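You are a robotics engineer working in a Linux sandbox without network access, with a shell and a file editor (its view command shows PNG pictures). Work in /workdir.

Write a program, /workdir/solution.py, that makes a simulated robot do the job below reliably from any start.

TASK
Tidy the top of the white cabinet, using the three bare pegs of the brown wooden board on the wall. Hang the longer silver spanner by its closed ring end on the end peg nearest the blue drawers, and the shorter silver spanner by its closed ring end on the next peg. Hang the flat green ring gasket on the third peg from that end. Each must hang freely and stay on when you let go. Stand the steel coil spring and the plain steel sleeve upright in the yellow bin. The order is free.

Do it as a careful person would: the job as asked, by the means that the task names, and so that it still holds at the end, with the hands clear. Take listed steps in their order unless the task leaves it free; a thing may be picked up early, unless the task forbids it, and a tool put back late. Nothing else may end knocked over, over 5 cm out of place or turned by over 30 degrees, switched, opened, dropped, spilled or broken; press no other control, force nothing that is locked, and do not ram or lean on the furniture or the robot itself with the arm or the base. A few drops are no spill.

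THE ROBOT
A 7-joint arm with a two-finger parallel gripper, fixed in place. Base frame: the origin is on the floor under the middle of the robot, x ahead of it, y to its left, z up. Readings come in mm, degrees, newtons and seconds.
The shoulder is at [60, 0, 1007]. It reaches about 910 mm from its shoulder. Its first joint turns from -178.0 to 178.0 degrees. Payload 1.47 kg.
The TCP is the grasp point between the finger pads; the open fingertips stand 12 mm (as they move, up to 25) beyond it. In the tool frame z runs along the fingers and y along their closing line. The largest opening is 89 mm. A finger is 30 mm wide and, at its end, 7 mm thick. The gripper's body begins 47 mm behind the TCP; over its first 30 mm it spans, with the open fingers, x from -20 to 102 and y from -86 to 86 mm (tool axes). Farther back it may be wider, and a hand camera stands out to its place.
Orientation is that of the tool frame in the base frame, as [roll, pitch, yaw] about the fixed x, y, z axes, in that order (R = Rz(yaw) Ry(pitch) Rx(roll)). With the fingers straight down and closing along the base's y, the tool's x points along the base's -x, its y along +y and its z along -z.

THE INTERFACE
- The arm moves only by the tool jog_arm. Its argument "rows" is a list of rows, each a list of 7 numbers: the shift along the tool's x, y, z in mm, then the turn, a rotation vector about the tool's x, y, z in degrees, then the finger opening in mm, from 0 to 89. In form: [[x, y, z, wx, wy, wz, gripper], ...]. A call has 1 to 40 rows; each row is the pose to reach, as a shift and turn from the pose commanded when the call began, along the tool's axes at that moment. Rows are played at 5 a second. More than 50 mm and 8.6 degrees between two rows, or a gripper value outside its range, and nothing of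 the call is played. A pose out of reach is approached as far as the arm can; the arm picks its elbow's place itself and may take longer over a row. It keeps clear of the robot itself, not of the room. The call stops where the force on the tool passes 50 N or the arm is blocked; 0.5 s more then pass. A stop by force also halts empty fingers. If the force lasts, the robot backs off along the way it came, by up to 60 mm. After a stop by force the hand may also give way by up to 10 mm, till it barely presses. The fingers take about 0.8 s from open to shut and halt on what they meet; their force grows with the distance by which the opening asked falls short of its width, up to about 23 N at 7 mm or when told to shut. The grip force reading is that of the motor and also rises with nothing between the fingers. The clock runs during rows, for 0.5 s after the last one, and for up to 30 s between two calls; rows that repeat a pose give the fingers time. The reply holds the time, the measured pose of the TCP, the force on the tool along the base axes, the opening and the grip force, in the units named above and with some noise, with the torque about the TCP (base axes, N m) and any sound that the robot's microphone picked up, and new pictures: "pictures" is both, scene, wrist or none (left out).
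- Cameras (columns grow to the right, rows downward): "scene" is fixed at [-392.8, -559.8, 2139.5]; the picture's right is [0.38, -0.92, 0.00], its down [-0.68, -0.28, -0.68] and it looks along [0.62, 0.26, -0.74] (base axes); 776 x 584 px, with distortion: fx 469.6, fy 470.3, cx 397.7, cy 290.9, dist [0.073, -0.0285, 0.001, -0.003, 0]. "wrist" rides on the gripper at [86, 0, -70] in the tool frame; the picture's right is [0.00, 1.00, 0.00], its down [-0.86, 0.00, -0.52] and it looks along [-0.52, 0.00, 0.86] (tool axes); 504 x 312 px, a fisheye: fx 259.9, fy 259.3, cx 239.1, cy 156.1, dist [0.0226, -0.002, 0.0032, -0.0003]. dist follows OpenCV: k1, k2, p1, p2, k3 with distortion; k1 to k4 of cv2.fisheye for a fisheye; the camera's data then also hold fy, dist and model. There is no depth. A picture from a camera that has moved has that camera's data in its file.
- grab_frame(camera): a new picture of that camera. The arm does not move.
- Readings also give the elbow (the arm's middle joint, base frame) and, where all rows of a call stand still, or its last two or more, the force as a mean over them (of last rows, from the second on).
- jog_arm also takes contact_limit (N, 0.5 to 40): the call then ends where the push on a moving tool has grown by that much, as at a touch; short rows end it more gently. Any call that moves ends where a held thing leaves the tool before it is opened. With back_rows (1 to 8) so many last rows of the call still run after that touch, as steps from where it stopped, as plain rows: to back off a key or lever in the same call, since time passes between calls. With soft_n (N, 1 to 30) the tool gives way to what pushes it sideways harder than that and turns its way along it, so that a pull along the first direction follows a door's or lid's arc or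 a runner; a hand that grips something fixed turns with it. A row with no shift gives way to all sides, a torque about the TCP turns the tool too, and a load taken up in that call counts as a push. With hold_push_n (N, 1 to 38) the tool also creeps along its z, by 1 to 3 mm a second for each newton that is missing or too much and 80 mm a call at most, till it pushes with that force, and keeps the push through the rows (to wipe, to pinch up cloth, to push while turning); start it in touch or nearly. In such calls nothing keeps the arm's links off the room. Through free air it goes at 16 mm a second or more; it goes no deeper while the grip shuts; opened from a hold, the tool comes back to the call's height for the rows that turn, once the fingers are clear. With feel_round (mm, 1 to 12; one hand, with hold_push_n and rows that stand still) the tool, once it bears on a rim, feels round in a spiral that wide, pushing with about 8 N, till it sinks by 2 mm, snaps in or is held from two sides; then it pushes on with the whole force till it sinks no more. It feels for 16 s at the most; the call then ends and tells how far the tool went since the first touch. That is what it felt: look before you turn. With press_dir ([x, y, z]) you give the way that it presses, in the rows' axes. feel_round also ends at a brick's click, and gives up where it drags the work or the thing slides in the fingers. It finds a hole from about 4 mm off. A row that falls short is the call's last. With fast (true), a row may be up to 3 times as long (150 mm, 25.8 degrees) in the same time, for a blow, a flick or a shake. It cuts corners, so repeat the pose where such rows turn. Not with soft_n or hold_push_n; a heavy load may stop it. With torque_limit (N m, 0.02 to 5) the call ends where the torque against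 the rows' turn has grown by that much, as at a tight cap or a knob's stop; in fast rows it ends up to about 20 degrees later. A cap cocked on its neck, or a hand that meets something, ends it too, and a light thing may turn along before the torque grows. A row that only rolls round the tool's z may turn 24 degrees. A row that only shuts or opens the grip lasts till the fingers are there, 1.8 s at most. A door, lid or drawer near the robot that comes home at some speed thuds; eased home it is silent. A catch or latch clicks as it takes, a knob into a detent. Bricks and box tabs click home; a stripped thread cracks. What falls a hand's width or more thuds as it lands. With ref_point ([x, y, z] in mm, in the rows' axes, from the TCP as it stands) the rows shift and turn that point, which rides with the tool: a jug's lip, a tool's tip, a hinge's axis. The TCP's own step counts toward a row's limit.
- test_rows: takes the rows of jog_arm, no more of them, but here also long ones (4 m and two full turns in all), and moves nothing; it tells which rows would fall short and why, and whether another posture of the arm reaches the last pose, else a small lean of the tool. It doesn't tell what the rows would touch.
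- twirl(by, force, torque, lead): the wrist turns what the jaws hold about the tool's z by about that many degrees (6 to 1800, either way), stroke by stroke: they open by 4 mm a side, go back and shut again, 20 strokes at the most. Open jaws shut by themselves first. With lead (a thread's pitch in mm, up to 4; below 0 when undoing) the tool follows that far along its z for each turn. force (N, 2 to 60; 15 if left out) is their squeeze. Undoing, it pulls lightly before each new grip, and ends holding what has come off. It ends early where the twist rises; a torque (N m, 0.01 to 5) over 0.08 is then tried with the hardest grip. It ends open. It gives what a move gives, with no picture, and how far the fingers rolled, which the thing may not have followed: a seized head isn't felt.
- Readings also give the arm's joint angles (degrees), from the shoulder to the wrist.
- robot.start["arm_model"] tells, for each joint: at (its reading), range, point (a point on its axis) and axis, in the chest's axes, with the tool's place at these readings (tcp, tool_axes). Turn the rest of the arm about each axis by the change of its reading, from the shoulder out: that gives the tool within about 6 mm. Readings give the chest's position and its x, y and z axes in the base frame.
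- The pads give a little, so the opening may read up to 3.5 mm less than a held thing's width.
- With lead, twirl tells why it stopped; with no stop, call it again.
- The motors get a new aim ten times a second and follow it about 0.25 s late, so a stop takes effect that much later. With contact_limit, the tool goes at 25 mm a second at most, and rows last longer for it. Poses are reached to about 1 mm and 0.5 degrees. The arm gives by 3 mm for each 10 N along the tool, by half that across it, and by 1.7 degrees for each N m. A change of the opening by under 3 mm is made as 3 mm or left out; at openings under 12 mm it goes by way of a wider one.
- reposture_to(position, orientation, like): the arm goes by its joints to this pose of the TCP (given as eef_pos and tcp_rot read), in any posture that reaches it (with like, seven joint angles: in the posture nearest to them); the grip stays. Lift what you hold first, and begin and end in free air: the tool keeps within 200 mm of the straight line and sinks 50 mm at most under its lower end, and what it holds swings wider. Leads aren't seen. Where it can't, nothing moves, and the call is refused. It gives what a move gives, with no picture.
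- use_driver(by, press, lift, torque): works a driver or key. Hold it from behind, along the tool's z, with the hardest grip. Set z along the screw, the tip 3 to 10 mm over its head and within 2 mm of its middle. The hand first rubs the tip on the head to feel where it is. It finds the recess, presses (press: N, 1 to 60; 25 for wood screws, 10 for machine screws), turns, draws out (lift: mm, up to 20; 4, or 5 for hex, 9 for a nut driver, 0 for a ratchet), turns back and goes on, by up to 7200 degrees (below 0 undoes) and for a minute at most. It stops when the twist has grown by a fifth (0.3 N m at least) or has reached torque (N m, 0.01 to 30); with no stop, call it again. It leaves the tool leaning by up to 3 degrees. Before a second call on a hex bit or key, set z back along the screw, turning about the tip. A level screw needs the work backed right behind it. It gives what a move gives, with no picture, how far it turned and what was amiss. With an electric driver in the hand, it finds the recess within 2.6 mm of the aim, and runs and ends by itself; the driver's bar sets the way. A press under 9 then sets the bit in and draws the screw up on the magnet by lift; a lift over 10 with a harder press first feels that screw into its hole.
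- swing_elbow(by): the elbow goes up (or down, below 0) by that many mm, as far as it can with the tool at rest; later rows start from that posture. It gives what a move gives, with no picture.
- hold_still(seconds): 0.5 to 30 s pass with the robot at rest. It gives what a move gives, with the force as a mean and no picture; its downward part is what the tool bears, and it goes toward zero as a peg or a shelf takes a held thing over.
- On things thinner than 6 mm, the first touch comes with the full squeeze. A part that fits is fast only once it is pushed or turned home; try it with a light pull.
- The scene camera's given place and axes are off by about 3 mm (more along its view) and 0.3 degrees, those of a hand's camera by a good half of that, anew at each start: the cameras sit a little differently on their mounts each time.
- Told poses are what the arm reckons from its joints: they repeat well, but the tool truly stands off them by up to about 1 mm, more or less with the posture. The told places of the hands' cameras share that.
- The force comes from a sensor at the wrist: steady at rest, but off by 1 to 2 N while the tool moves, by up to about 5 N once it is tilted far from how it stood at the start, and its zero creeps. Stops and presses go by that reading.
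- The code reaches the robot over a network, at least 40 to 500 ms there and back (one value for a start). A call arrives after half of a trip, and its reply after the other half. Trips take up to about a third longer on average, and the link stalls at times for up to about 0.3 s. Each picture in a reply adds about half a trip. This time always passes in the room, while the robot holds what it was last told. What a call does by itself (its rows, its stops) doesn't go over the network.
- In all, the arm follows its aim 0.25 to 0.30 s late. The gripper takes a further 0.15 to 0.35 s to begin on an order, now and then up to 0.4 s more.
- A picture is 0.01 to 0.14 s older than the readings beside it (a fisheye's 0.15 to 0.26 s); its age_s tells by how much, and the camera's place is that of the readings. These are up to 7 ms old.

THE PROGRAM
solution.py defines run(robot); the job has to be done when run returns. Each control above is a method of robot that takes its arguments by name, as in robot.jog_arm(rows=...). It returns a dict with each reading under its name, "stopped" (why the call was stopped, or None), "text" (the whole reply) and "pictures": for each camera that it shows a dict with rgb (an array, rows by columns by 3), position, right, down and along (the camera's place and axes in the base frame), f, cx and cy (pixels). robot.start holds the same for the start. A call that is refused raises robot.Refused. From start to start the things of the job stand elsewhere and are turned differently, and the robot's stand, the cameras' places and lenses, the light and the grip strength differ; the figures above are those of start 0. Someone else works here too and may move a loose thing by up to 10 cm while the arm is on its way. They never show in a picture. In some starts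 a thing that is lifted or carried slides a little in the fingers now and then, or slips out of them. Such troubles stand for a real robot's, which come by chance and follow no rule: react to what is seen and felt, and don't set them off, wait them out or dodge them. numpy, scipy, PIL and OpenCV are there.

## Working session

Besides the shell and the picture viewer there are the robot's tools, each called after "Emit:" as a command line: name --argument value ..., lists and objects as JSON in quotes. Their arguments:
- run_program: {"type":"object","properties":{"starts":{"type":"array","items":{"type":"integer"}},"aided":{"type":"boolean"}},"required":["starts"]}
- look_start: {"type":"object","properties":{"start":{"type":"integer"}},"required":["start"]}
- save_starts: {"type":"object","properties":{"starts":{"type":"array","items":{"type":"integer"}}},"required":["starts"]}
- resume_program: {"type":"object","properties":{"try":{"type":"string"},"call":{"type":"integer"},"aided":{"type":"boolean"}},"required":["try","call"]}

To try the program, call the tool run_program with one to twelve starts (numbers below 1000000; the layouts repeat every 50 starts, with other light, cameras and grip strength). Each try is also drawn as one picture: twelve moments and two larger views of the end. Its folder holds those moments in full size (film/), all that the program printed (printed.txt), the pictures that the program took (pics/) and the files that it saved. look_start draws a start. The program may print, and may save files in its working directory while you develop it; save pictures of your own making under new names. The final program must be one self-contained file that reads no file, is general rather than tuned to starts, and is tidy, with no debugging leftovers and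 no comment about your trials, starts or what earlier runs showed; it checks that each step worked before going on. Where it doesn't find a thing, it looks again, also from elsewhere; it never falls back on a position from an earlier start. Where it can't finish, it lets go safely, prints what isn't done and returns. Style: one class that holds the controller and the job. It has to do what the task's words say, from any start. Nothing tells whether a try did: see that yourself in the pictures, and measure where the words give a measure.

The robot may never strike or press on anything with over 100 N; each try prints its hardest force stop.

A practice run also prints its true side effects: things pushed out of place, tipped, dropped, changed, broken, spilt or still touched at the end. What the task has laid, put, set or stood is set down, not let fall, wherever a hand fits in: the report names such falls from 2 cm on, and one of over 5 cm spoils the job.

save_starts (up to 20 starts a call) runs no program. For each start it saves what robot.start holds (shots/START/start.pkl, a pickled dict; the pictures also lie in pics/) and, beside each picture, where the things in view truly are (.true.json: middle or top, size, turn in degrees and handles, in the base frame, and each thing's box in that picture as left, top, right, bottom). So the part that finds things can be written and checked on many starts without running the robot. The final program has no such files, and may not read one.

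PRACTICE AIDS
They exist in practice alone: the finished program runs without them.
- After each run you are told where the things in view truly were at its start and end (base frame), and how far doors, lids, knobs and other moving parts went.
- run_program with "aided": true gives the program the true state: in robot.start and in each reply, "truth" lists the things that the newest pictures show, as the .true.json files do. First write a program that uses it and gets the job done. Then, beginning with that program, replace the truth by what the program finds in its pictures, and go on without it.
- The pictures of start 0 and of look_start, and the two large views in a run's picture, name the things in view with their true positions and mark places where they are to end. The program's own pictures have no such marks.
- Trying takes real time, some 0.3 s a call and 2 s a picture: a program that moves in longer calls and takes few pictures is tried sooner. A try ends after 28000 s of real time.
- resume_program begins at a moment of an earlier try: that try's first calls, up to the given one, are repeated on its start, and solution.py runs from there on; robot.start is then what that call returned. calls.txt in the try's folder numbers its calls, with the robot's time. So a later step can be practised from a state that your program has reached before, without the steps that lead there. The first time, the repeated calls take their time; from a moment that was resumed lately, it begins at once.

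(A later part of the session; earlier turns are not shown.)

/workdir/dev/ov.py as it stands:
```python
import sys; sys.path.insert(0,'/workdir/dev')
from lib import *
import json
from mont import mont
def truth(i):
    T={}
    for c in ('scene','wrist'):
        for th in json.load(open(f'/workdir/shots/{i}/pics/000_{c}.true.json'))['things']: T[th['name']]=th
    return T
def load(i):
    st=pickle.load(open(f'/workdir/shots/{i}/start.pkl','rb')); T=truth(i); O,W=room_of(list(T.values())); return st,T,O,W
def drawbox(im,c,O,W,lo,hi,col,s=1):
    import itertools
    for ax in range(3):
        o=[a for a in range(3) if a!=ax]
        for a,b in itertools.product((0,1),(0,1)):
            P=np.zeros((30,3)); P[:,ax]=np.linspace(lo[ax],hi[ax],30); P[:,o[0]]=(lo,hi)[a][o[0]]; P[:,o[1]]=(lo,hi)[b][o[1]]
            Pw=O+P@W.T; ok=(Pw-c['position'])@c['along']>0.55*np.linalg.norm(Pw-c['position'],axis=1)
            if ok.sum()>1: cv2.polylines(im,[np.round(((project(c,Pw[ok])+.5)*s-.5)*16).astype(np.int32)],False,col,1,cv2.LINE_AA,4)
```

```bash
cd /workdir; ls; ls src dev; wc -l src/*.py; cat /tmp/ed.py; cat dev/off.py
```

```text
dev
pics
runs
shots
solution.py
src
start0
dev:
__pycache__
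aided.py
carries.py
collect.py
data.py
feas.py
inhand.py
lib.py
lie.py
main.py
mont.py
mounts.pkl
off.py
ov.py
plotlay.py
rsum.py
showlog.py
slides.py
t1.py
t10.py
t11.py
t12.py
t13.py
t14.py
t15.py
t16.py
t17.py
t18.py
t19.py
t2.py
t20.py
t3.py
t4.py
t5.py
t6.py
t7.py
t8.py
t9.py
traced.py
two.sh

src:
a_head.py
b_vision.py
c_motion.py
d_see.py
e_plan.py
f_job.py
  191 src/a_head.py
  170 src/b_vision.py
  360 src/c_motion.py
  377 src/d_see.py
  265 src/e_plan.py
  211 src/f_job.py
 1574 total
import re
def sub(f,a,b,n=1):
    p='/workdir/src/'+f; s=open(p).read()
    assert s.count(a)>=1,(f,a)
    assert n==0 or s.count(a)==n,(f,a,s.count(a))
    open(p,'w').write(s.replace(a,b))
import sys,time,pickle,json,warnings; warnings.simplefilter('ignore')
sys.path.insert(0,'/workdir/dev')
import numpy as np, glob
from ov import load as load_shot
np.set_printoptions(precision=0,suppress=True,linewidth=200)
def source(): return ''.join(open(f).read() for f in sorted(glob.glob('/workdir/src/[a-z]_*.py')))
open('/workdir/dev/main.py','w').write(source())
from main import *
NAMES={'long':'twenty-two millimeter ring spanner','short':'fourteen millimeter ring spanner','gasket':'ring gasket','sleeve':'sleeve for shrinking','spring':'seal spring','bin':'yellow parts bin'}
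def set_room(t,O,W):
    t.base_axes=W.T.copy(); t.base_at=-W.T@(O+W[:,1]*40)
def true_pose(t,key,th):
    c=t.base_at+t.base_axes@np.array(th['centre']); yaw=th['yaw']+bearing(t.base_axes[:,0]); z=th['foot_top_z'][0]
    c[2]=z
    if key=='long': yaw+=180; c=c+heading(yaw)*123.3
    if key=='short': yaw+=180; c=c+heading(yaw)*83.7
    if key=='bin': yaw-=90; c=c+heading(yaw)*4
    return c,(yaw+180)%360-180
def make(i):
    st,T,O,W=load_shot(i)
    t=Tidier(Record(start=st)); set_room(t,O,W)
    for k,n in NAMES.items():
        th=getattr(t,k); th.at,th.yaw=true_pose(t,k,T[n])
    t.stale=False
    return t
```

```bash
cd /workdir; cat src/a_head.py src/b_vision.py
```

```text
"""Tidies the white cabinet: spanners and gasket onto the pegs, spring and sleeve into the bin.

Everything is reckoned in the room frame, in mm and degrees. Its origin is on the floor under the
root of the end peg; x runs along the board towards the blue drawers, y into the board, z up.
The cameras find that frame and the loose things. Each path is checked against a model of the arm,
the hand, the load and the room before the arm is sent along it.
"""
from functools import cache
from itertools import product
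from types import SimpleNamespace as Record

import cv2
import numpy as np
from scipy.ndimage import map_coordinates
from scipy.optimize import least_squares
from scipy.spatial.transform import Rotation

X, Y, UP = np.eye(3)
AS_IT_IS = np.zeros((1, 3)), np.eye(3)[None]

# The fixed furniture, as (lowest corner, highest corner).
TOP = 900.0
BOARD = ((-716, 1, 1199), (66, 14, 1459))
DRAWERS = ((138, -1418, 1200), (372, -458, 1800))
HANDLES = ((100, -1395, 1241), (140, -480, 1740))
CABINET = ((-186, -1284, 0), (363, -585, TOP))
CABINET_FRONT = ((-255, -1284, 0), (-186, -585, 875))
WALLS = (((-2000, 20, 0), (600, 300, 2500)), ((372, -2500, 0), (700, 300, 2500)))

# A peg is a level rod that ends in a lip, which is bent up by 45 degrees.
PEG_PITCH, PEG_HEIGHT, PEG_RADIUS, PEG_SHANK, PEG_LIP = 130.0, 1400.0, 4.0, 69.5, 22.0
LIP_WAY = (Y - UP) / np.sqrt(2)
PEG_TIPS = np.array([(-peg * PEG_PITCH, -PEG_SHANK, PEG_HEIGHT) for peg in range(3)]) - PEG_LIP * LIP_WAY

# The bin's outer half sizes, its heights and its wall. Its own x runs towards its low front.
BIN = Record(length=100.0, width=70.0, height=70.0, front=42.0, wall=4.0, lip=8.0)

# Capsules round the arm's links when all joints read zero: link, two ends from the shoulder, radius.
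LINKS = ((2, (0, 75, 0), (0, 70, 110), 52), (2, (0, 70, 110), (0, 0, 170), 48),
         (3, (0, 0, 170), (52, 25, 293), 50), (3, (52, 25, 293), (52, -55, 293), 50),
         (4, (52, -62, 293), (-25, -58, 365), 46), (4, (-25, -58, 365), (-25, 0, 375), 47),
         (4, (-25, 0, 375), (-25, 0, 490), 45), (5, (-25, 0, 490), (-25, -45, 570), 42),
         (5, (-25, -45, 570), (-25, -45, 635), 40), (6, (-25, -35, 635), (-25, 25, 635), 43),
         (6, (-25, 10, 635), (-101, 0, 635), 43), (6, (-101, 0, 635), (-101, 0, 725), 40),
         (6, (-25, 10, 640), (-90, 0, 700), 40))

# The hand's camera and its line of sight, in the tool frame.
CAMERA_AT, CAMERA_WAY = np.array([86.0, 0, -70]), np.array([-0.516, 0, 0.856])

# Where the hand's camera is aimed to see all of the top: x, y, its distance, and the tool's tilt.
STATIONS = ((-20, -720, 380, 35), (170, -720, 370, 62), (170, -930, 370, 62), (120, -1120, 380, 62),
            (-20, -980, 380, 40))

# The space over the top in which the hand is turned level before it takes a load out over the floor.
TURNING_ROOM = ((-90, -1000, 1050), (70, -680, 1250))

# The farthest that the wrist gets from the shoulder.
REACH = 720.0

# Holds on a standing tube: how far under its top, which point of the pads lies there, and the cost.
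UPRIGHT_HOLDS = ((18, (0, 0, 8), 0), (9, (0, 0, 12), 3), (6, (-6, 0, 13), 7))

# Holds on a lying tube: the tool's tilt from the tube's axis, and its roll. At a roll of 90 it takes the two ends.
LYING_HOLDS = (*product((56, 65, 75, 90, 105, 120, 135, 145, 155), [0]), (90, 90), (90, -90),
               *product((22, 29, 36, 45, 60, 75, 90, 105, 120), [180]))

# Merits are counted in mm of clearance.
LEAST_GAP, GOOD_GAP, EASY, PARKING_COST = 3.0, 14.0, 28.0, 8.0

MOST_SETBACKS, MOST_VAIN_SURVEYS = 30, 3


class Setback(Exception):
    """A step did not work; the text says what was seen or felt."""


def unit(vector):
    return np.asarray(vector, float) / np.linalg.norm(vector, axis=-1, keepdims=True)


def heading(degrees):
    """Level unit vectors at these angles from x."""
    angle = np.radians(degrees)
    return np.stack([np.cos(angle), np.sin(angle), 0 * angle], -1)


def bearing(vector):
    return np.degrees(np.arctan2(vector[1], vector[0]))


def turn(axis, degrees):
    return Rotation.from_rotvec(unit(axis) * np.radians(degrees)).as_matrix()


def aim(z, x):
    """The frame with this z whose x lies nearest to the given one."""
    z = unit(z)
    x = unit(x - np.dot(x, z) * z)
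    return np.column_stack([x, np.cross(z, x), z])


def leaning(azimuth, tilt):
    """The tool frame that leans from straight down towards the azimuth, camera uppermost."""
    return turn(UP, azimuth) @ turn(-Y, tilt) * (1, -1, -1)


def axes_of(thing):
    """A thing's own axes. A tube's z runs from its foot to its top; where it lies, its x points down."""
    return turn(UP, thing.yaw) @ turn(Y, thing.tilt)


def facing_board(pitch):
    """The frame whose z points at the board and down by the pitch, with x uppermost."""
    return leaning(90, 90 - pitch)


def in_steps(poses, step, angle):
    """The poses after the first, with so many put between that no step is longer than given."""
    steps = []
    for (start, first), (end, last) in zip(poses, poses[1:]):
        twist = Rotation.from_matrix(first.T @ last).as_rotvec()
        count = int(np.ceil(max(np.linalg.norm(end - start) / step,
                                np.degrees(np.linalg.norm(twist)) / angle, 1e-6)))
        steps += [(start + (end - start) * part, first @ Rotation.from_rotvec(twist * part).as_matrix())
                  for part in np.arange(1, count + 1) / count]
    return steps


def capsule(start, end, radius):
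    """A row of balls (x, y, z, radius) from start to end."""
    count = int(np.linalg.norm(np.subtract(end, start)) / radius * 1.2) + 2
    return np.column_stack([np.linspace(start, end, count), np.full(count, radius)])


def prism(middle, half, yaw=0.0, rounding=0.0):
    """An upright block, grown sideways by the rounding."""
    return [*middle, *half, np.radians(yaw), rounding]


def block(corners, grown=0.0):
    low, high = np.array(corners, float)
    return prism((low + high) / 2, (high - low) / 2 + grown)


def gaps(points, prisms):
    """The signed distance from each point to the nearest of the prisms; 120 if it is more."""
    prisms = np.array(prisms, np.float32)
    low, high = points.reshape(-1, 3).min(0), points.reshape(-1, 3).max(0)
    sine, extent = np.abs(np.sin(prisms[:, 6:7])), prisms[:, 3:6] + prisms[:, 7:]
    extent = extent + sine * prisms[:, [4, 3, 5]] + 120
    near = ((prisms[:, :3] + extent > low) & (prisms[:, :3] - extent < high)).all(1)
    x, y, z, half_x, half_y, half_z, yaw, rounding = prisms[near].T
    points = points.astype(np.float32)[..., None, :]
    dx, dy = points[..., 0] - x, points[..., 1] - y
    along = np.abs(dx * np.cos(yaw) + dy * np.sin(yaw)) - half_x
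    across = np.abs(dy * np.cos(yaw) - dx * np.sin(yaw)) - half_y

    def join(a, b):
        return np.sqrt(np.maximum(a, 0) ** 2 + np.maximum(b, 0) ** 2) + np.minimum(np.maximum(a, b), 0)

    return join(join(along, across) - rounding, np.abs(points[..., 2] - z) - half_z).min(-1, initial=120)


def inside_top(points):
    """How far points are inside the edges of the cabinet's top, as seen from above."""
    low, high = np.array(CABINET)[:, :2]
    return np.minimum(points[..., :2] - low, high - points[..., :2]).min(-1)


def fingertip(opening):
    """How far the fingertips stand beyond the TCP; they swing on links of 55 mm."""
    return np.sqrt(55.0 ** 2 - (opening / 2 - 9) ** 2) - 30


@cache
def hand_balls(opening):
    """Balls that fill the wrist, the gripper and its camera, in the tool frame."""
    tip, half = fingertip(opening), opening / 2
    finger = [capsule((-11.5, half + 3.5, tip - back), (11.5, half + 3.5, tip - back), 3.5) for back in (3, 8)]
    finger += [capsule((x, half + 7, tip - 16), (x, half + 7, tip - 42), 7.5) for x in (-8.5, 0, 8.5)]
    for x in (-6, 6):
        knuckle = (x, half + 43 - 0.11 * opening, tip - 65 - 0.16 * opening)
        finger += [capsule((x, half + 9, tip - 44), knuckle, 9), capsule(knuckle, (x, 45, -88), 9)]
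    finger = np.vstack(finger)
    body = [capsule((x, -43, -54), (x, 43, -54), 9) for x in (-11, 11)]
    body += [capsule((0, radius - 54, z), (0, 54 - radius, z), radius)
             for z, radius in ((-68, 23), (-88, 28), (-110, 33), (-135, 39), (-165, 41))]
    body.append(capsule((0, 0, -190), (0, 0, -247), 40))
    camera = [capsule((86, 0, -70), (90, 0, -76), 20), capsule((35, 0, -130), (80, 0, -85), 8)]
    return np.vstack([finger, finger * (1, -1, 1, 1), *body, *camera])



# An outline is a list of parts (look, samples). A sample is a point on an edge, the edge's way, and two
# normals: the edge shows where the first faces the camera and the second does not. A null normal sets no terms.
# A look weighs the logarithms of red, green and blue. Under "plain" any edge counts; under the others,
# the colour has to be on the edge's left.
LOOKS = {"plain": ((1 / 3, 1 / 3, 1 / 3), (0.5, 0, -0.5)), "warm": ((1, 0, -1),), "cold": ((-1, 0, 1),),
         "green": ((-1, 1, 0),), "light": ((1 / 3, 1 / 3, 1 / 3),)}

# A "ribbed" part stands for coils, which may be turned in any way: any edge within the play counts, but for less.
RIB_PLAY, RIB_WORTH = 2.0, 0.75


def line(start, end, count, front=0.0, back=0.0):
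    samples = np.zeros((count, 4, 3))
    samples[:, 0] = np.linspace(start, end, 2 * count + 1)[1::2]
    samples[:, 1], samples[:, 2], samples[:, 3] = unit(np.subtract(end, start)), front, back
    return samples


def arc(middle, radius, count, start=0, end=360):
    outward = heading(np.linspace(start, end, 2 * count + 1)[1::2])
    return np.stack([middle + radius * outward, np.cross(UP, outward) * np.sign(end - start), 0 * outward, 0 * outward], 1)


def tube_end(middle, normal, outer, inner):
    """A tube's end: its two rims where it faces the camera, and the near side of the outer one where it doesn't."""
    face, side = np.vstack([arc(middle, outer, 24), arc(middle, inner, 18)]), arc(middle, outer, 24)
    face[:, 2], side[:, 2], side[:, 3] = normal, unit(side[:, 0] - middle), normal
    return face, side


def solid(side, across, spacing):
    """The rim of a convex solid: one side's corners, clockwise as seen from outside it, and the way across."""
    side, samples = np.array(side, float), []
    ways = unit(np.roll(side, -1, 0) - side)
    normals, inward = unit(np.cross(ways, across)), unit(across)
    for corner, following, normal, before in zip(side, np.roll(side, -1, 0), normals, np.roll(normals, 1, 0)):
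        for start, end, one, other in ((corner, following, normal, -inward), (corner + across, corner, normal, before),
                                       (following + across, corner + across, normal, inward)):
            count = int(np.linalg.norm(end - start) / spacing) + 1
            samples += [line(start, end, count, one, other), line(end, start, count, other, one)]
    return np.vstack(samples)


def box(corners, spacing):
    (left, front, low), (right, back, high) = corners
    return solid([(left, front, low), (left, front, high), (right, front, high), (right, front, low)],
                 Y * (back - front), spacing)


def outline_of(thing, lying=False):
    """The edges by which a thing is known, in its own frame."""
    if thing.kind == "bin":
        length, width, height = BIN.length - 1, BIN.width - 2, BIN.height - 3
        side = [(-length, -width, 0), (-length - BIN.lip, -width, height), (length, -width, height), (length, -width, 0)]
        rim = solid(side, 2 * width * Y, 25)
        front = np.array([(length, -width, BIN.front), (length, width, BIN.front)])
        return [("warm", rim[(rim[:, 0, 0] < length) | (rim[:, 0, 2] < height)]), ("plain", line(*front, 12))]
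    top = UP * (thing.height - 1)
    if thing.kind == "gasket":
        return [("green", np.vstack([arc(top, thing.outer, 36), arc(top, thing.inner, 20, 360, 0)]))]
    if thing.kind == "spanner":
        jaw, edges = top - X * thing.span, [arc(top, thing.outer, 18, -140, 140), arc(top, thing.inner, 18)]
        for side in (-1, 1):
            beside, mouth = Y * side * thing.width / 2 + UP * thing.height / 2, jaw + Y * side * (thing.inner - 0.3)
            edges += [line(beside - X * thing.outer, beside - X * (thing.span - thing.jaw), 14),
                      arc(jaw, thing.jaw, 8, side * 35, side * 150), line(mouth - X * 0.85 * thing.jaw, mouth, 3),
                      line(mouth + X, jaw + X * 0.56 * thing.inner, 2)]
        return [("plain", np.vstack(edges))]
    upper, lower = tube_end(top, UP, thing.outer, thing.inner), tube_end(UP * 1.5, -UP, thing.foot, thing.inner)
    edges = [line(Y * side * thing.outer + UP * 8, Y * side * thing.outer + top, 10) for side in (-1, 1)]
    parts = [("plain", np.vstack(edges + [upper[0], lower[1]] + [upper[1], lower[0]] * lying))]
    if lying and thing.coils:
        ribs = np.vstack([arc(UP * z, thing.outer - 1, 8, 110, 250) for z in thing.coils])
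        ribs[:, 2] = unit(ribs[:, 0] * (1, 1, 0))
        parts.append(("ribbed", ribs))
    return parts


def posed(thing, axes):
    """What its outline needs of a thing's axes: of a tube, only the one that it is round about."""
    return axes[..., 2] if thing.kind == "tube" else axes


def pixels(view, points):
    """The columns and rows at which points, given in a camera's own axes, show in its picture."""
    x, y, z = np.moveaxis(points, -1, 0)
    k = [float(value) for value in view.dist]
    if view.model == "fisheye":
        off = np.hypot(x, y) + 1e-3
        angle = np.arctan2(off, z)
        square = np.minimum(angle * angle, 2)
        scale = angle * (1 + square * (k[0] + square * (k[1] + square * (k[2] + square * k[3])))) / off
        x, y = x * scale, y * scale
    else:
        x, y = x / np.maximum(z, 1), y / np.maximum(z, 1)
        square = np.minimum(x * x + y * y, 2)
        scale = 1 + square * (k[0] + square * (k[1] + square * k[4])) + 2 * (k[2] * y + k[3] * x)
        x, y = x * scale + k[3] * square, y * scale + k[2] * square
    return view.cx - 0.5 + view.f * x, view.cy - 0.5 + view.fy * y


def edge_table(view, look, spread):
    """For 16 ways, how clear an edge running that way is within the spread of each pixel, from 0 to 255."""
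    if (look, spread) in view.tables:
        return view.tables[look, spread]
    if spread:
        disc = cv2.getStructuringElement(cv2.MORPH_ELLIPSE, (2 * spread + 1,) * 2)
        table = [cv2.dilate(layer, disc) for layer in edge_table(view, look, 0)]
    else:
        layers = [view.logs @ np.float32(weights) for weights in LOOKS[look]]
        slopes = np.array([[cv2.Scharr(layer, -1, *way, scale=1 / 32) for way in ((1, 0), (0, 1))] for layer in layers])
        steep = np.sqrt((slopes ** 2).sum((0, 1))) + 1e-6
        clear = 255 * steep / (cv2.dilate(steep, np.ones((5, 5))) + 0.025)
        table = []
        for x, y, _ in heading(np.arange(16) * 22.5).tolist():
            across = (slopes[:, 0] * y - slopes[:, 1] * x) / steep
            table.append(clear * ((across if look == "plain" else np.maximum(across, 0)) ** 2).sum(0) ** 2)
    view.tables[look, spread] = np.array(table, np.uint8)
    return view.tables[look, spread]


def turns_about(axis, degrees):
    return Rotation.from_rotvec(np.radians(degrees)[:, None] * axis).as_matrix()


def sixteenth(angle):
    return np.round(angle * (8 / np.pi)).astype(int) % 16


def placed(balls, at, axes):
    return np.column_stack([at + balls[:, :3] @ axes.T, balls[:, 3]])


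def peg_outline():
    """A peg's edges about its tip, as seen from the front."""
    axes = aim(-LIP_WAY, X)
    edges = [arc(0 * UP, PEG_RADIUS, 14) @ axes.T]
    for side in (-1, 1):
        beside = X * side * PEG_RADIUS
        bend = beside + LIP_WAY * PEG_LIP
        edges += [line(beside, bend, 3), line(bend, bend + Y * PEG_SHANK, 6)]
    return np.vstack(edges)


def top_outline(count):
    (left, front, _), (right, back, _) = CABINET
    corners = np.array([(left, front, TOP), (right, front, TOP), (right, back, TOP), (left, back, TOP)])
    return np.vstack([line(start, end, count) for start, end in zip(corners, np.roll(corners, -1, 0))])


def furniture_outline():
    """The room's large edges, by which it is found from afar."""
    return [("warm", box(BOARD, 40)), ("cold", box(np.add(DRAWERS, (14 * X, 0 * X)), 70)), ("light", top_outline(12))]


def room_outline():
    """The edges by which the room is measured from nearby."""
    pegs = [peg_outline() + np.outer((1, 0, 0, 0), tip) for tip in PEG_TIPS]
    return [("warm", box(BOARD, 15)), ("light", top_outline(25)), ("plain", np.vstack(pegs))]


@cache
def bin_balls():
    """Balls that fill the bin's walls, in its own frame."""
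    corners = [np.array((x * (BIN.length - 2), y * (BIN.width - 2), 0)) for x, y in ((1, 1), (-1, 1), (-1, -1), (1, -1))]
    heights = (BIN.height, BIN.height, BIN.height, BIN.front)
    return np.vstack([capsule(start + UP * z, end + UP * z, 5) for start, end, height
                      in zip(corners, np.roll(corners, -1, 0), heights) for z in np.linspace(4, height - 3, 9)])
```

```bash
cd /workdir; cat src/c_motion.py
```

```text
class Tidier:
    """The arm's controller and the job."""

    def __init__(self, robot):
        self.robot = robot
        self.reading = robot.start
        self.opening = 89.0
        self.load = None
        self.way_back = []
        self.random = np.random.default_rng(0)
        self.base_at, self.base_axes = np.zeros(3), np.eye(3)
        self.mount = np.zeros(6)
        self.tips = PEG_TIPS.copy()
        self.board_views, self.clutter = [], []
        self.surveys, self.vain_surveys, self.stale = 0, 0, True
        self.bin = Record(name="yellow bin", kind="bin", clear=0.40)
        self.long = Record(name="longer spanner", kind="spanner", clear=0.48, peg=0, span=242.0, outer=21.6,
                           inner=13.3, jaw=26.5, width=23.0, height=7.0, hold=74.0, balance=138.0,
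                           pitches=(20, 14, 8, 3))
        self.short = Record(name="shorter spanner", kind="spanner", clear=0.48, peg=1, span=164.0, outer=14.6,
                            inner=9.0, jaw=18.0, width=15.5, height=6.0, hold=68.0, balance=93.0,
                            pitches=(24, 20, 16))
        self.gasket = Record(name="ring gasket", kind="gasket", clear=0.45, peg=2, outer=55.0, inner=30.0,
                             width=28.0, height=3.0, pitches=(-7, 0, 8))
        self.sleeve = Record(name="sleeve", kind="tube", clear=0.41, outer=21.5, inner=17.0, foot=26.0,
                             width=44.0, height=70.0, lying=93.7, coils=())
        self.spring = Record(name="coil spring", kind="tube", clear=0.34, outer=21.5, inner=16.5, foot=21.5,
                             width=44.0, height=50.0, lying=90.0, coils=(5, 15, 25, 35, 45))
        self.things = [self.long, self.short, self.gasket, self.sleeve, self.spring]
        for thing in self.things + [self.bin]:
            thing.at, thing.yaw, thing.tilt, thing.done, thing.misses = None, 0.0, 0.0, False, 0
        self.learn_arm(robot.start["arm_model"], robot.start["chest position"])

    # ---------------------------------------------------------------- the arm's model

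    def learn_arm(self, model, chest):
        """Takes over the joints' axes, and puts the links' balls where they are at the model's readings."""
        self.model_angles, self.limits = np.array(model["at"]), np.array(model["range"])
        self.pivots, self.axes = np.array(model["point"]) + chest, unit(model["axis"])
        self.crosses = np.cross(np.eye(3), self.axes[:, None])[:, None]
        self.model_tool = np.array(model["tcp"]) + chest, np.array(model["tool_axes"]).T
        self.limits[3, 0], self.limits[5] = 26, (-70, 150)
        turns, shifts = self.links(np.zeros((1, 7)))
        self.link_balls = []
        for link, start, end, radius in LINKS:
            balls = capsule(start, end, radius)
            balls[:, :3] = (balls[:, :3] + self.pivots[1] - shifts[link][0]) @ turns[link][0]
            self.link_balls.append((link, balls))

    def links(self, joints):
        """For each link, the turns and shifts that take it from the model into the room, per posture."""
        angles = np.radians(joints - self.model_angles).T[..., None, None]
        steps = np.eye(3) + np.sin(angles) * self.crosses + (1 - np.cos(angles)) * (self.crosses @ self.crosses)
        turns, shifts = np.empty((8, len(joints), 3, 3)), np.empty((8, len(joints), 3))
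        turns[0], shifts[0] = self.base_axes, self.base_at
        for link, (step, pivot) in enumerate(zip(steps, self.pivots)):
            turns[link + 1] = turns[link] @ step
            shifts[link + 1] = shifts[link] + (turns[link] - turns[link + 1]) @ pivot
        return turns, shifts

    def tool(self, turns, shifts):
        return turns[7] @ self.model_tool[0] + shifts[7], turns[7] @ self.model_tool[1]

    def solve(self, joints, pose, rounds):
        """Brings each posture to the pose by the least joint motion, as the arm does; tells which got there."""
        for _ in range(rounds):
            turns, shifts = self.links(joints)
            at, frame = self.tool(turns, shifts)
            left = pose[1] @ frame.transpose(0, 2, 1)
            sines = (left - left.transpose(0, 2, 1))[:, (2, 0, 1), (1, 2, 0)] / 2
            sine = np.linalg.norm(sines, axis=1, keepdims=True) + 1e-9
            twist = sines / sine * np.arctan2(sine, (np.trace(left, 0, 1, 2)[:, None] - 1) / 2)
            error = np.hstack([pose[0] - at, 200 * twist])
            reached = np.linalg.norm(error, axis=1) < 1.0
            if reached.all():
                break
            axes = np.einsum("knij,kj->nki", turns[:7], self.axes)
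            pivots = np.einsum("knij,kj->nki", turns[:7], self.pivots) + shifts[:7].transpose(1, 0, 2)
            effect = np.concatenate([np.cross(axes, at[:, None] - pivots), 200 * axes], 2)
            weights = np.linalg.solve(effect.transpose(0, 2, 1) @ effect + 50 * np.eye(6), error[..., None])
            step = np.degrees(effect @ weights)[..., 0]
            step /= np.maximum(1, np.abs(step).max(1, keepdims=True) / 20)
            joints = np.clip(joints + step, self.limits[:, 0] + 9, self.limits[:, 1] - 9)
        return joints, reached

    def wrist(self, pose):
        """Where the wrist is for a pose of the tool: from the shoulder, in the base's axes."""
        return self.base_axes.T @ (pose[0] - 247 * pose[1][:, 2] - self.base_at) - self.pivots[1]

    def postures(self, pose):
        """Different postures that reach the pose with the elbow up."""
        wrist = self.wrist(pose)
        if np.linalg.norm(wrist) > REACH:
            return np.zeros((0, 7))
        seeds = [(bearing(wrist) + swing, lean, -swing, 85, 0, 60, roll)
                 for swing, lean, roll in product((0, -45, 45), (-25, 30), (-125, 0, 125))]
        joints, reached = self.solve(np.array(seeds), pose, 25)
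        joints = joints[reached]
        return joints[np.unique(np.round(joints / 20), axis=0, return_index=True)[1]]

    def strain(self, joints):
        """How awkward each posture is: near a joint's end, twisted, or straight in the shoulder or the wrist."""
        room = np.minimum(joints - self.limits[:, 0], self.limits[:, 1] - joints)
        return (0.3 * np.maximum(25 - room, 0).sum(-1) + 0.15 * np.maximum(25 - joints[..., 5], 0)
                + 0.1 * np.maximum(8 - np.abs(joints[..., 1]), 0) + 0.03 * np.abs(joints[..., 2])
                + 0.01 * np.abs(joints[..., 4]))

    # ---------------------------------------------------------------- keeping clear

    def obstacles(self, without=()):
        """The room and the things in it as prisms, without those named. An unsurveyed top counts as covered."""
        found = [block(corners, 5) for corners in (BOARD, DRAWERS, HANDLES, CABINET_FRONT)]
        found += [block(corners, 2) for corners in WALLS] + self.clutter
        found.append(block((CABINET[0], (*CABINET[1][:2], TOP - 40 if "top" in without else TOP + 75 * self.stale))))
        mast = self.base_at + self.base_axes @ (-100, 180, 1100)
        head = self.base_at + self.base_axes @ (-65, 150, 1545)
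        found += [prism(mast, (0, 0, 400), rounding=55), prism(head, (0, 0, 85), rounding=115)]
        for peg in range(6):
            if ("peg", peg) not in without:
                found.append(prism((-peg * PEG_PITCH, -43, PEG_HEIGHT - 15), (5 + 25 * (peg > 2), 45, 35)))
        if self.bin.at is not None:
            found += self.bin_walls()
        for thing in self.things:
            if thing.name in without or thing.at is None:
                continue
            if thing.tilt:
                middle = thing.at + heading(thing.yaw) * thing.height / 2
                found.append(prism(middle, (thing.height / 2, thing.foot, thing.foot), thing.yaw))
            elif thing.kind == "tube":
                found.append(prism(thing.at + UP * thing.height / 2, (0, 0, thing.height / 2), 0, thing.outer + 1))
                found.append(prism(thing.at + UP * 3, (0, 0, 3), 0, thing.foot))
            elif thing.done:
                drop = getattr(thing, "span", 0) / 2
                found.append(prism(thing.at - UP * drop, (thing.outer + 8, 25, drop + thing.outer + 8)))
            else:
                found.append(prism(thing.at + UP * 3, (0, 0, 4), 0, thing.outer))
                if thing.kind == "spanner":
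                    jaw = thing.at - thing.span * heading(thing.yaw) + UP * 3
                    found.append(prism(jaw, (0, 0, 4), 0, thing.jaw))
                    found.append(prism((thing.at + jaw) / 2, (thing.span / 2, thing.width / 2, 5), thing.yaw))
        return found

    def bin_walls(self):
        axes, half = turn(UP, self.bin.yaw), BIN.wall / 2
        walls = [((0, side * (BIN.width - half)), (BIN.length, half), BIN.height) for side in (-1, 1)]
        walls.append(((BIN.length - half, 0), (half, BIN.width), BIN.front))
        walls.append(((half - BIN.length - BIN.lip / 2, 0), (half + BIN.lip / 2, BIN.width), BIN.height))
        return [prism(self.bin.at + axes @ (*at, height / 2), (*size, height / 2), self.bin.yaw)
                for at, size, height in walls]

    @staticmethod
    def hand_gap(poses, balls, prisms):
        """The least gap that balls which ride on the tool keep, for each pose."""
        at, frames = np.array([pose[0] for pose in poses]), np.array([pose[1] for pose in poses])
        return (gaps(at[:, None] + balls[:, :3] @ frames.transpose(0, 2, 1), prisms) - balls[:, 3]).min(1)

    def arm_gap(self, joints, prisms, balls=None):
        """The least gap of the arm, and of balls that ride on the tool, for each posture."""
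        turns, shifts = self.links(joints)
        points = [shifts[link][:, None] + row[:, :3] @ turns[link].transpose(0, 2, 1)
                  for link, row in self.link_balls]
        radii = np.concatenate([row[:, 3] for _, row in self.link_balls])
        gap = (gaps(np.concatenate(points, 1), prisms) - radii).min(1)
        if balls is None:
            return gap
        at, frames = self.tool(turns, shifts)
        column = prism(self.base_at + self.base_axes @ self.pivots[0] - UP * 400, (0, 0, 560), rounding=140)
        carried = gaps(at[:, None] + balls[:, :3] @ frames.transpose(0, 2, 1), prisms + [column])
        return np.minimum(gap, (carried - balls[:, 3]).min(1))

    def best_posture(self, path, prisms, starts=None):
        """The merit and the posture from which the arm best follows the path; None if it can't.

        Without postures to start from, the path is worked back from its end, where it is tightest.
        """
        steps = in_steps(path if starts is not None else path[::-1], 25, 8)
        course = [starts if starts is not None else self.postures(path[-1])]
        for pose in steps:
            if not len(course[-1]):
                return None
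            joints, reached = self.solve(course[-1], pose, 6)
            reached &= np.abs(joints - course[-1]).max(1) < 25
            course = [passed[reached] for passed in course + [joints]]
        if not len(course[-1]):
            return None
        course = np.array(course if starts is not None else course[::-1])
        gap = self.arm_gap(course.reshape(-1, 7), prisms).reshape(course.shape[:2]).min(0)
        merit = (np.minimum(gap, GOOD_GAP) - self.strain(course).max(0)
                 - 0.006 * np.abs(course[0] - self.joints).sum(1))
        best = np.argmax(np.where(gap >= LEAST_GAP, merit, -np.inf))
        return Record(merit=merit[best], joints=course[0, best]) if gap[best] >= LEAST_GAP else None

    def detours(self, start, goal, raised, count=600):
        """Random postures between two, the shortest detours first. Half keep the tool near the straight line.

        If the fingers are to be raised, they point a little upwards in all, and the other half are over the top.
        """
        first, last = self.tool(*self.links(np.array([start, goal])))[0]
        part, spread = self.random.uniform(0, 1, (count, 1)), self.random.uniform(3, 45, (count, 1))
        vias = start + (goal - start) * part + spread * self.random.normal(size=(count, 7))
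        at, frames = self.tool(*self.links(vias))
        at[::2] = (first + (last - first) * part + 60 * self.random.normal(size=(count, 3)))[::2]
        if raised:
            at[1::2] = self.random.uniform(*TURNING_ROOM, (count // 2, 3))
            rise = np.radians(self.random.uniform(5, 30, (count, 1))) - np.arcsin(frames[:, 2, 2:])
            frames = Rotation.from_rotvec(unit(np.cross(frames[..., 2], UP)) * rise).as_matrix() @ frames
        vias = np.clip(self.solve(vias, (at, frames), 8)[0], self.limits[:, 0] + 15, self.limits[:, 1] - 15)
        return vias[np.argsort(sum(np.linalg.norm(vias - joints, axis=1) + 0.3 * np.linalg.norm(at - end, axis=1)
                                   for joints, end in ((start, first), (goal, last))))]

    def route(self, start, goal, prisms, balls, raised, depth=2):
        """Postures between which straight joint motions keep clear, ending with the goal; None if none is found.

        With raised, the fingers point downwards only where the tool is well over the top.
        """
        ends = self.arm_gap(np.array([start, goal]), prisms, balls)
        at, frames = self.tool(*self.links(np.array([start, goal])))
        margin, droop = np.clip(inside_top(at[0]) - 10, 30, 90), min(frames[1, 2, 2] - 0.03, 0)

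        def secure(course):
            at, frames = self.tool(*self.links(course))
            return (frames[:, 2, 2] >= droop) | (inside_top(at) > margin) | (not raised)

        def clear(a, b):
            course = np.linspace(a, b, int(np.abs(b - a).sum() / 4) + 2)
            needed = np.full(len(course), 25.0)
            for end, gap in zip((start, goal), ends):
                needed = np.minimum(needed, gap - 2 + 0.4 * np.abs(course - end).sum(1))
            return secure(course).all() and all((self.arm_gap(course[part], prisms, balls) >= needed[part]).all()
                                                for part in (slice(0, None, 5), slice(None)))

        if clear(start, goal):
            return [goal]
        vias, reachable = self.detours(start, goal, raised), []
        for via in vias[(self.arm_gap(vias, prisms, balls) > 35) & secure(vias)][:300 if raised else 90]:
            if clear(start, via):
                if clear(via, goal):
                    return [via, goal]
                reachable.append(via)
        for via in reachable[:3] if depth else ():
            rest = self.route(via, goal, prisms, balls, raised, depth - 1)
            if rest:
                return [via] + rest
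        return None

    # ---------------------------------------------------------------- moving

    @property
    def joints(self):
        return np.array(self.reading["joint angles"])

    @property
    def pose(self):
        frame = Rotation.from_euler("xyz", self.reading["tcp_rot"], degrees=True).as_matrix()
        return self.base_at + self.base_axes @ self.reading["eef_pos"], self.base_axes @ frame

    def carried_balls(self):
        balls = hand_balls(round(self.reading["gripper_width"]))
        return np.vstack([balls, self.load.hold.balls]) if self.load else balls

    def call(self, control, **arguments):
        """Runs a control of the robot and tells why it stopped, if it did. A lost load is a setback."""
        self.reading = getattr(self.robot, control)(**arguments)
        stopped = self.reading["stopped"]
        if self.load and (abs(self.reading["gripper_width"] - self.load.width) > 6
                          or "left the tool" in (stopped or "")):
            thing, self.load = self.load.thing, None
            raise Setback(f"the {thing.name} left the fingers")
        return stopped

    def jog(self, poses, step=35.0, feel=None):
        """Moves the tool in straight lines. With feel (N) it ends at a touch, and tells whether there was one."""
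        steps = in_steps([self.pose] + list(poses), step, 7)
        limit = {"contact_limit": feel} if feel else {}
        for first in range(0, len(steps), 40):
            at, frame = self.pose
            rows = [[*frame.T @ (to - at), *Rotation.from_matrix(frame.T @ turned).as_rotvec(degrees=True),
                     self.opening] for to, turned in steps[first:first + 40]]
            stopped = self.call("jog_arm", rows=np.array(rows).tolist(), **limit)
            if stopped and feel:
                return True
            if stopped or np.linalg.norm(self.pose[0] - steps[first:first + 40][-1][0]) > 8:
                raise Setback(f"the arm fell short of its aim ({stopped or 'no stop was told'})")
        return False

    def shift(self, offset, **how):
        at, frame = self.pose
        return self.jog([(at + offset, frame)], **how)

    def settle(self, pose):
        """Goes to a pose nearby and takes up what the arm's play leaves of the way."""
        self.jog([pose], step=15)
        if np.linalg.norm(self.pose[0] - pose[0]) > 1.0:
            self.jog([pose])

    def grip(self, opening, press=None):
        """Opens or shuts the fingers and tells their opening then. With press (N) they bear on the top meanwhile."""
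        before, self.opening = [0, 0, 0, 0, 0, 0, self.opening], float(opening)
        rows = [[0, 0, 0, 0, 0, 0, self.opening]] * 4
        if press:
            self.call("jog_arm", rows=[before] * 4 + rows, hold_push_n=press, press_dir=(-self.pose[1][2]).tolist())
        else:
            self.call("jog_arm", rows=rows)
        return self.reading["gripper_width"]

    def travel(self, goal, raised=False):
        """Takes the arm to a posture by a route that keeps clear: if asked and if it can, with the fingers raised."""
        for attempt in range(4 + 3 * raised):
            if self.off_posture(goal) < 1.5:
                return
            route = self.route(self.joints, goal, self.obstacles(), self.carried_balls(), raised and attempt < 3)
            if route and all(self.sweep(posture) for posture in route):
                return
        raise Setback("no clear way was found for the arm")

    def sweep(self, goal):
        """A straight joint motion; tells whether the arm made it.

        It goes in parts in which the tool keeps near a line and no joint sinks much more than the tool does.
        """
        start = self.joints
        turns, shifts = self.links(np.linspace(start, goal, 21))
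        at, frames = self.tool(turns, shifts)
        heights = np.einsum("knj,kj->nk", turns[:7, :, 2], self.pivots) + shifts[:7, :, 2].T
        floor = min(at[0, 2], at[-1, 2])
        if (np.linalg.norm(np.cross(at - at[0], unit(at[-1] - at[0] + 1e-6)), axis=1).max() > 120
                or at[:, 2].min() < floor - 30 or (heights[0] - heights).max() > 65 + at[0, 2] - floor
                or np.abs(goal - start).max() > 150):
            return self.sweep((start + goal) / 2) and self.sweep(goal)
        angles = Rotation.from_matrix(self.base_axes.T @ frames[-1]).as_euler("xyz", degrees=True)
        try:
            stopped = self.call("reposture_to", position=(self.base_axes.T @ (at[-1] - self.base_at)).tolist(),
                                orientation=angles.tolist(), like=goal.tolist())
        except self.robot.Refused:
            return np.abs(goal - start).max() > 25 and self.sweep((start + goal) / 2) and self.sweep(goal)
        if stopped:
            raise Setback(f"the arm was stopped on its way ({stopped})")
        return self.off_posture(goal) < 10

    def off_posture(self, goal):
        """How far the joints are from a posture. Under an upright upper arm, the first and third act as one."""
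        off = self.joints - goal
        return np.abs([off[0] + off[2], off[0] * np.sin(np.radians(goal[1])), off[1], *off[3:]]).max()

    def face(self, target, distance, leanings):
        """Points the hand's camera at a target, by the best of some (azimuth, tilt); tells whether any would do."""
        prisms, best = self.obstacles(), None
        for rank, (azimuth, tilt) in enumerate(leanings):
            frame = leaning(azimuth, tilt)
            pose = target - frame @ (CAMERA_AT + CAMERA_WAY * distance), frame
            posture = self.best_posture([pose], prisms)
            if posture and self.arm_gap(posture.joints[None], prisms, self.carried_balls())[0] > 25:
                if not best or posture.merit - rank > best[0]:
                    best = posture.merit - rank, posture.joints
                if best[0] > GOOD_GAP - 5 - rank:
                    break
        if best:
            self.travel(best[1])
        return bool(best)
```

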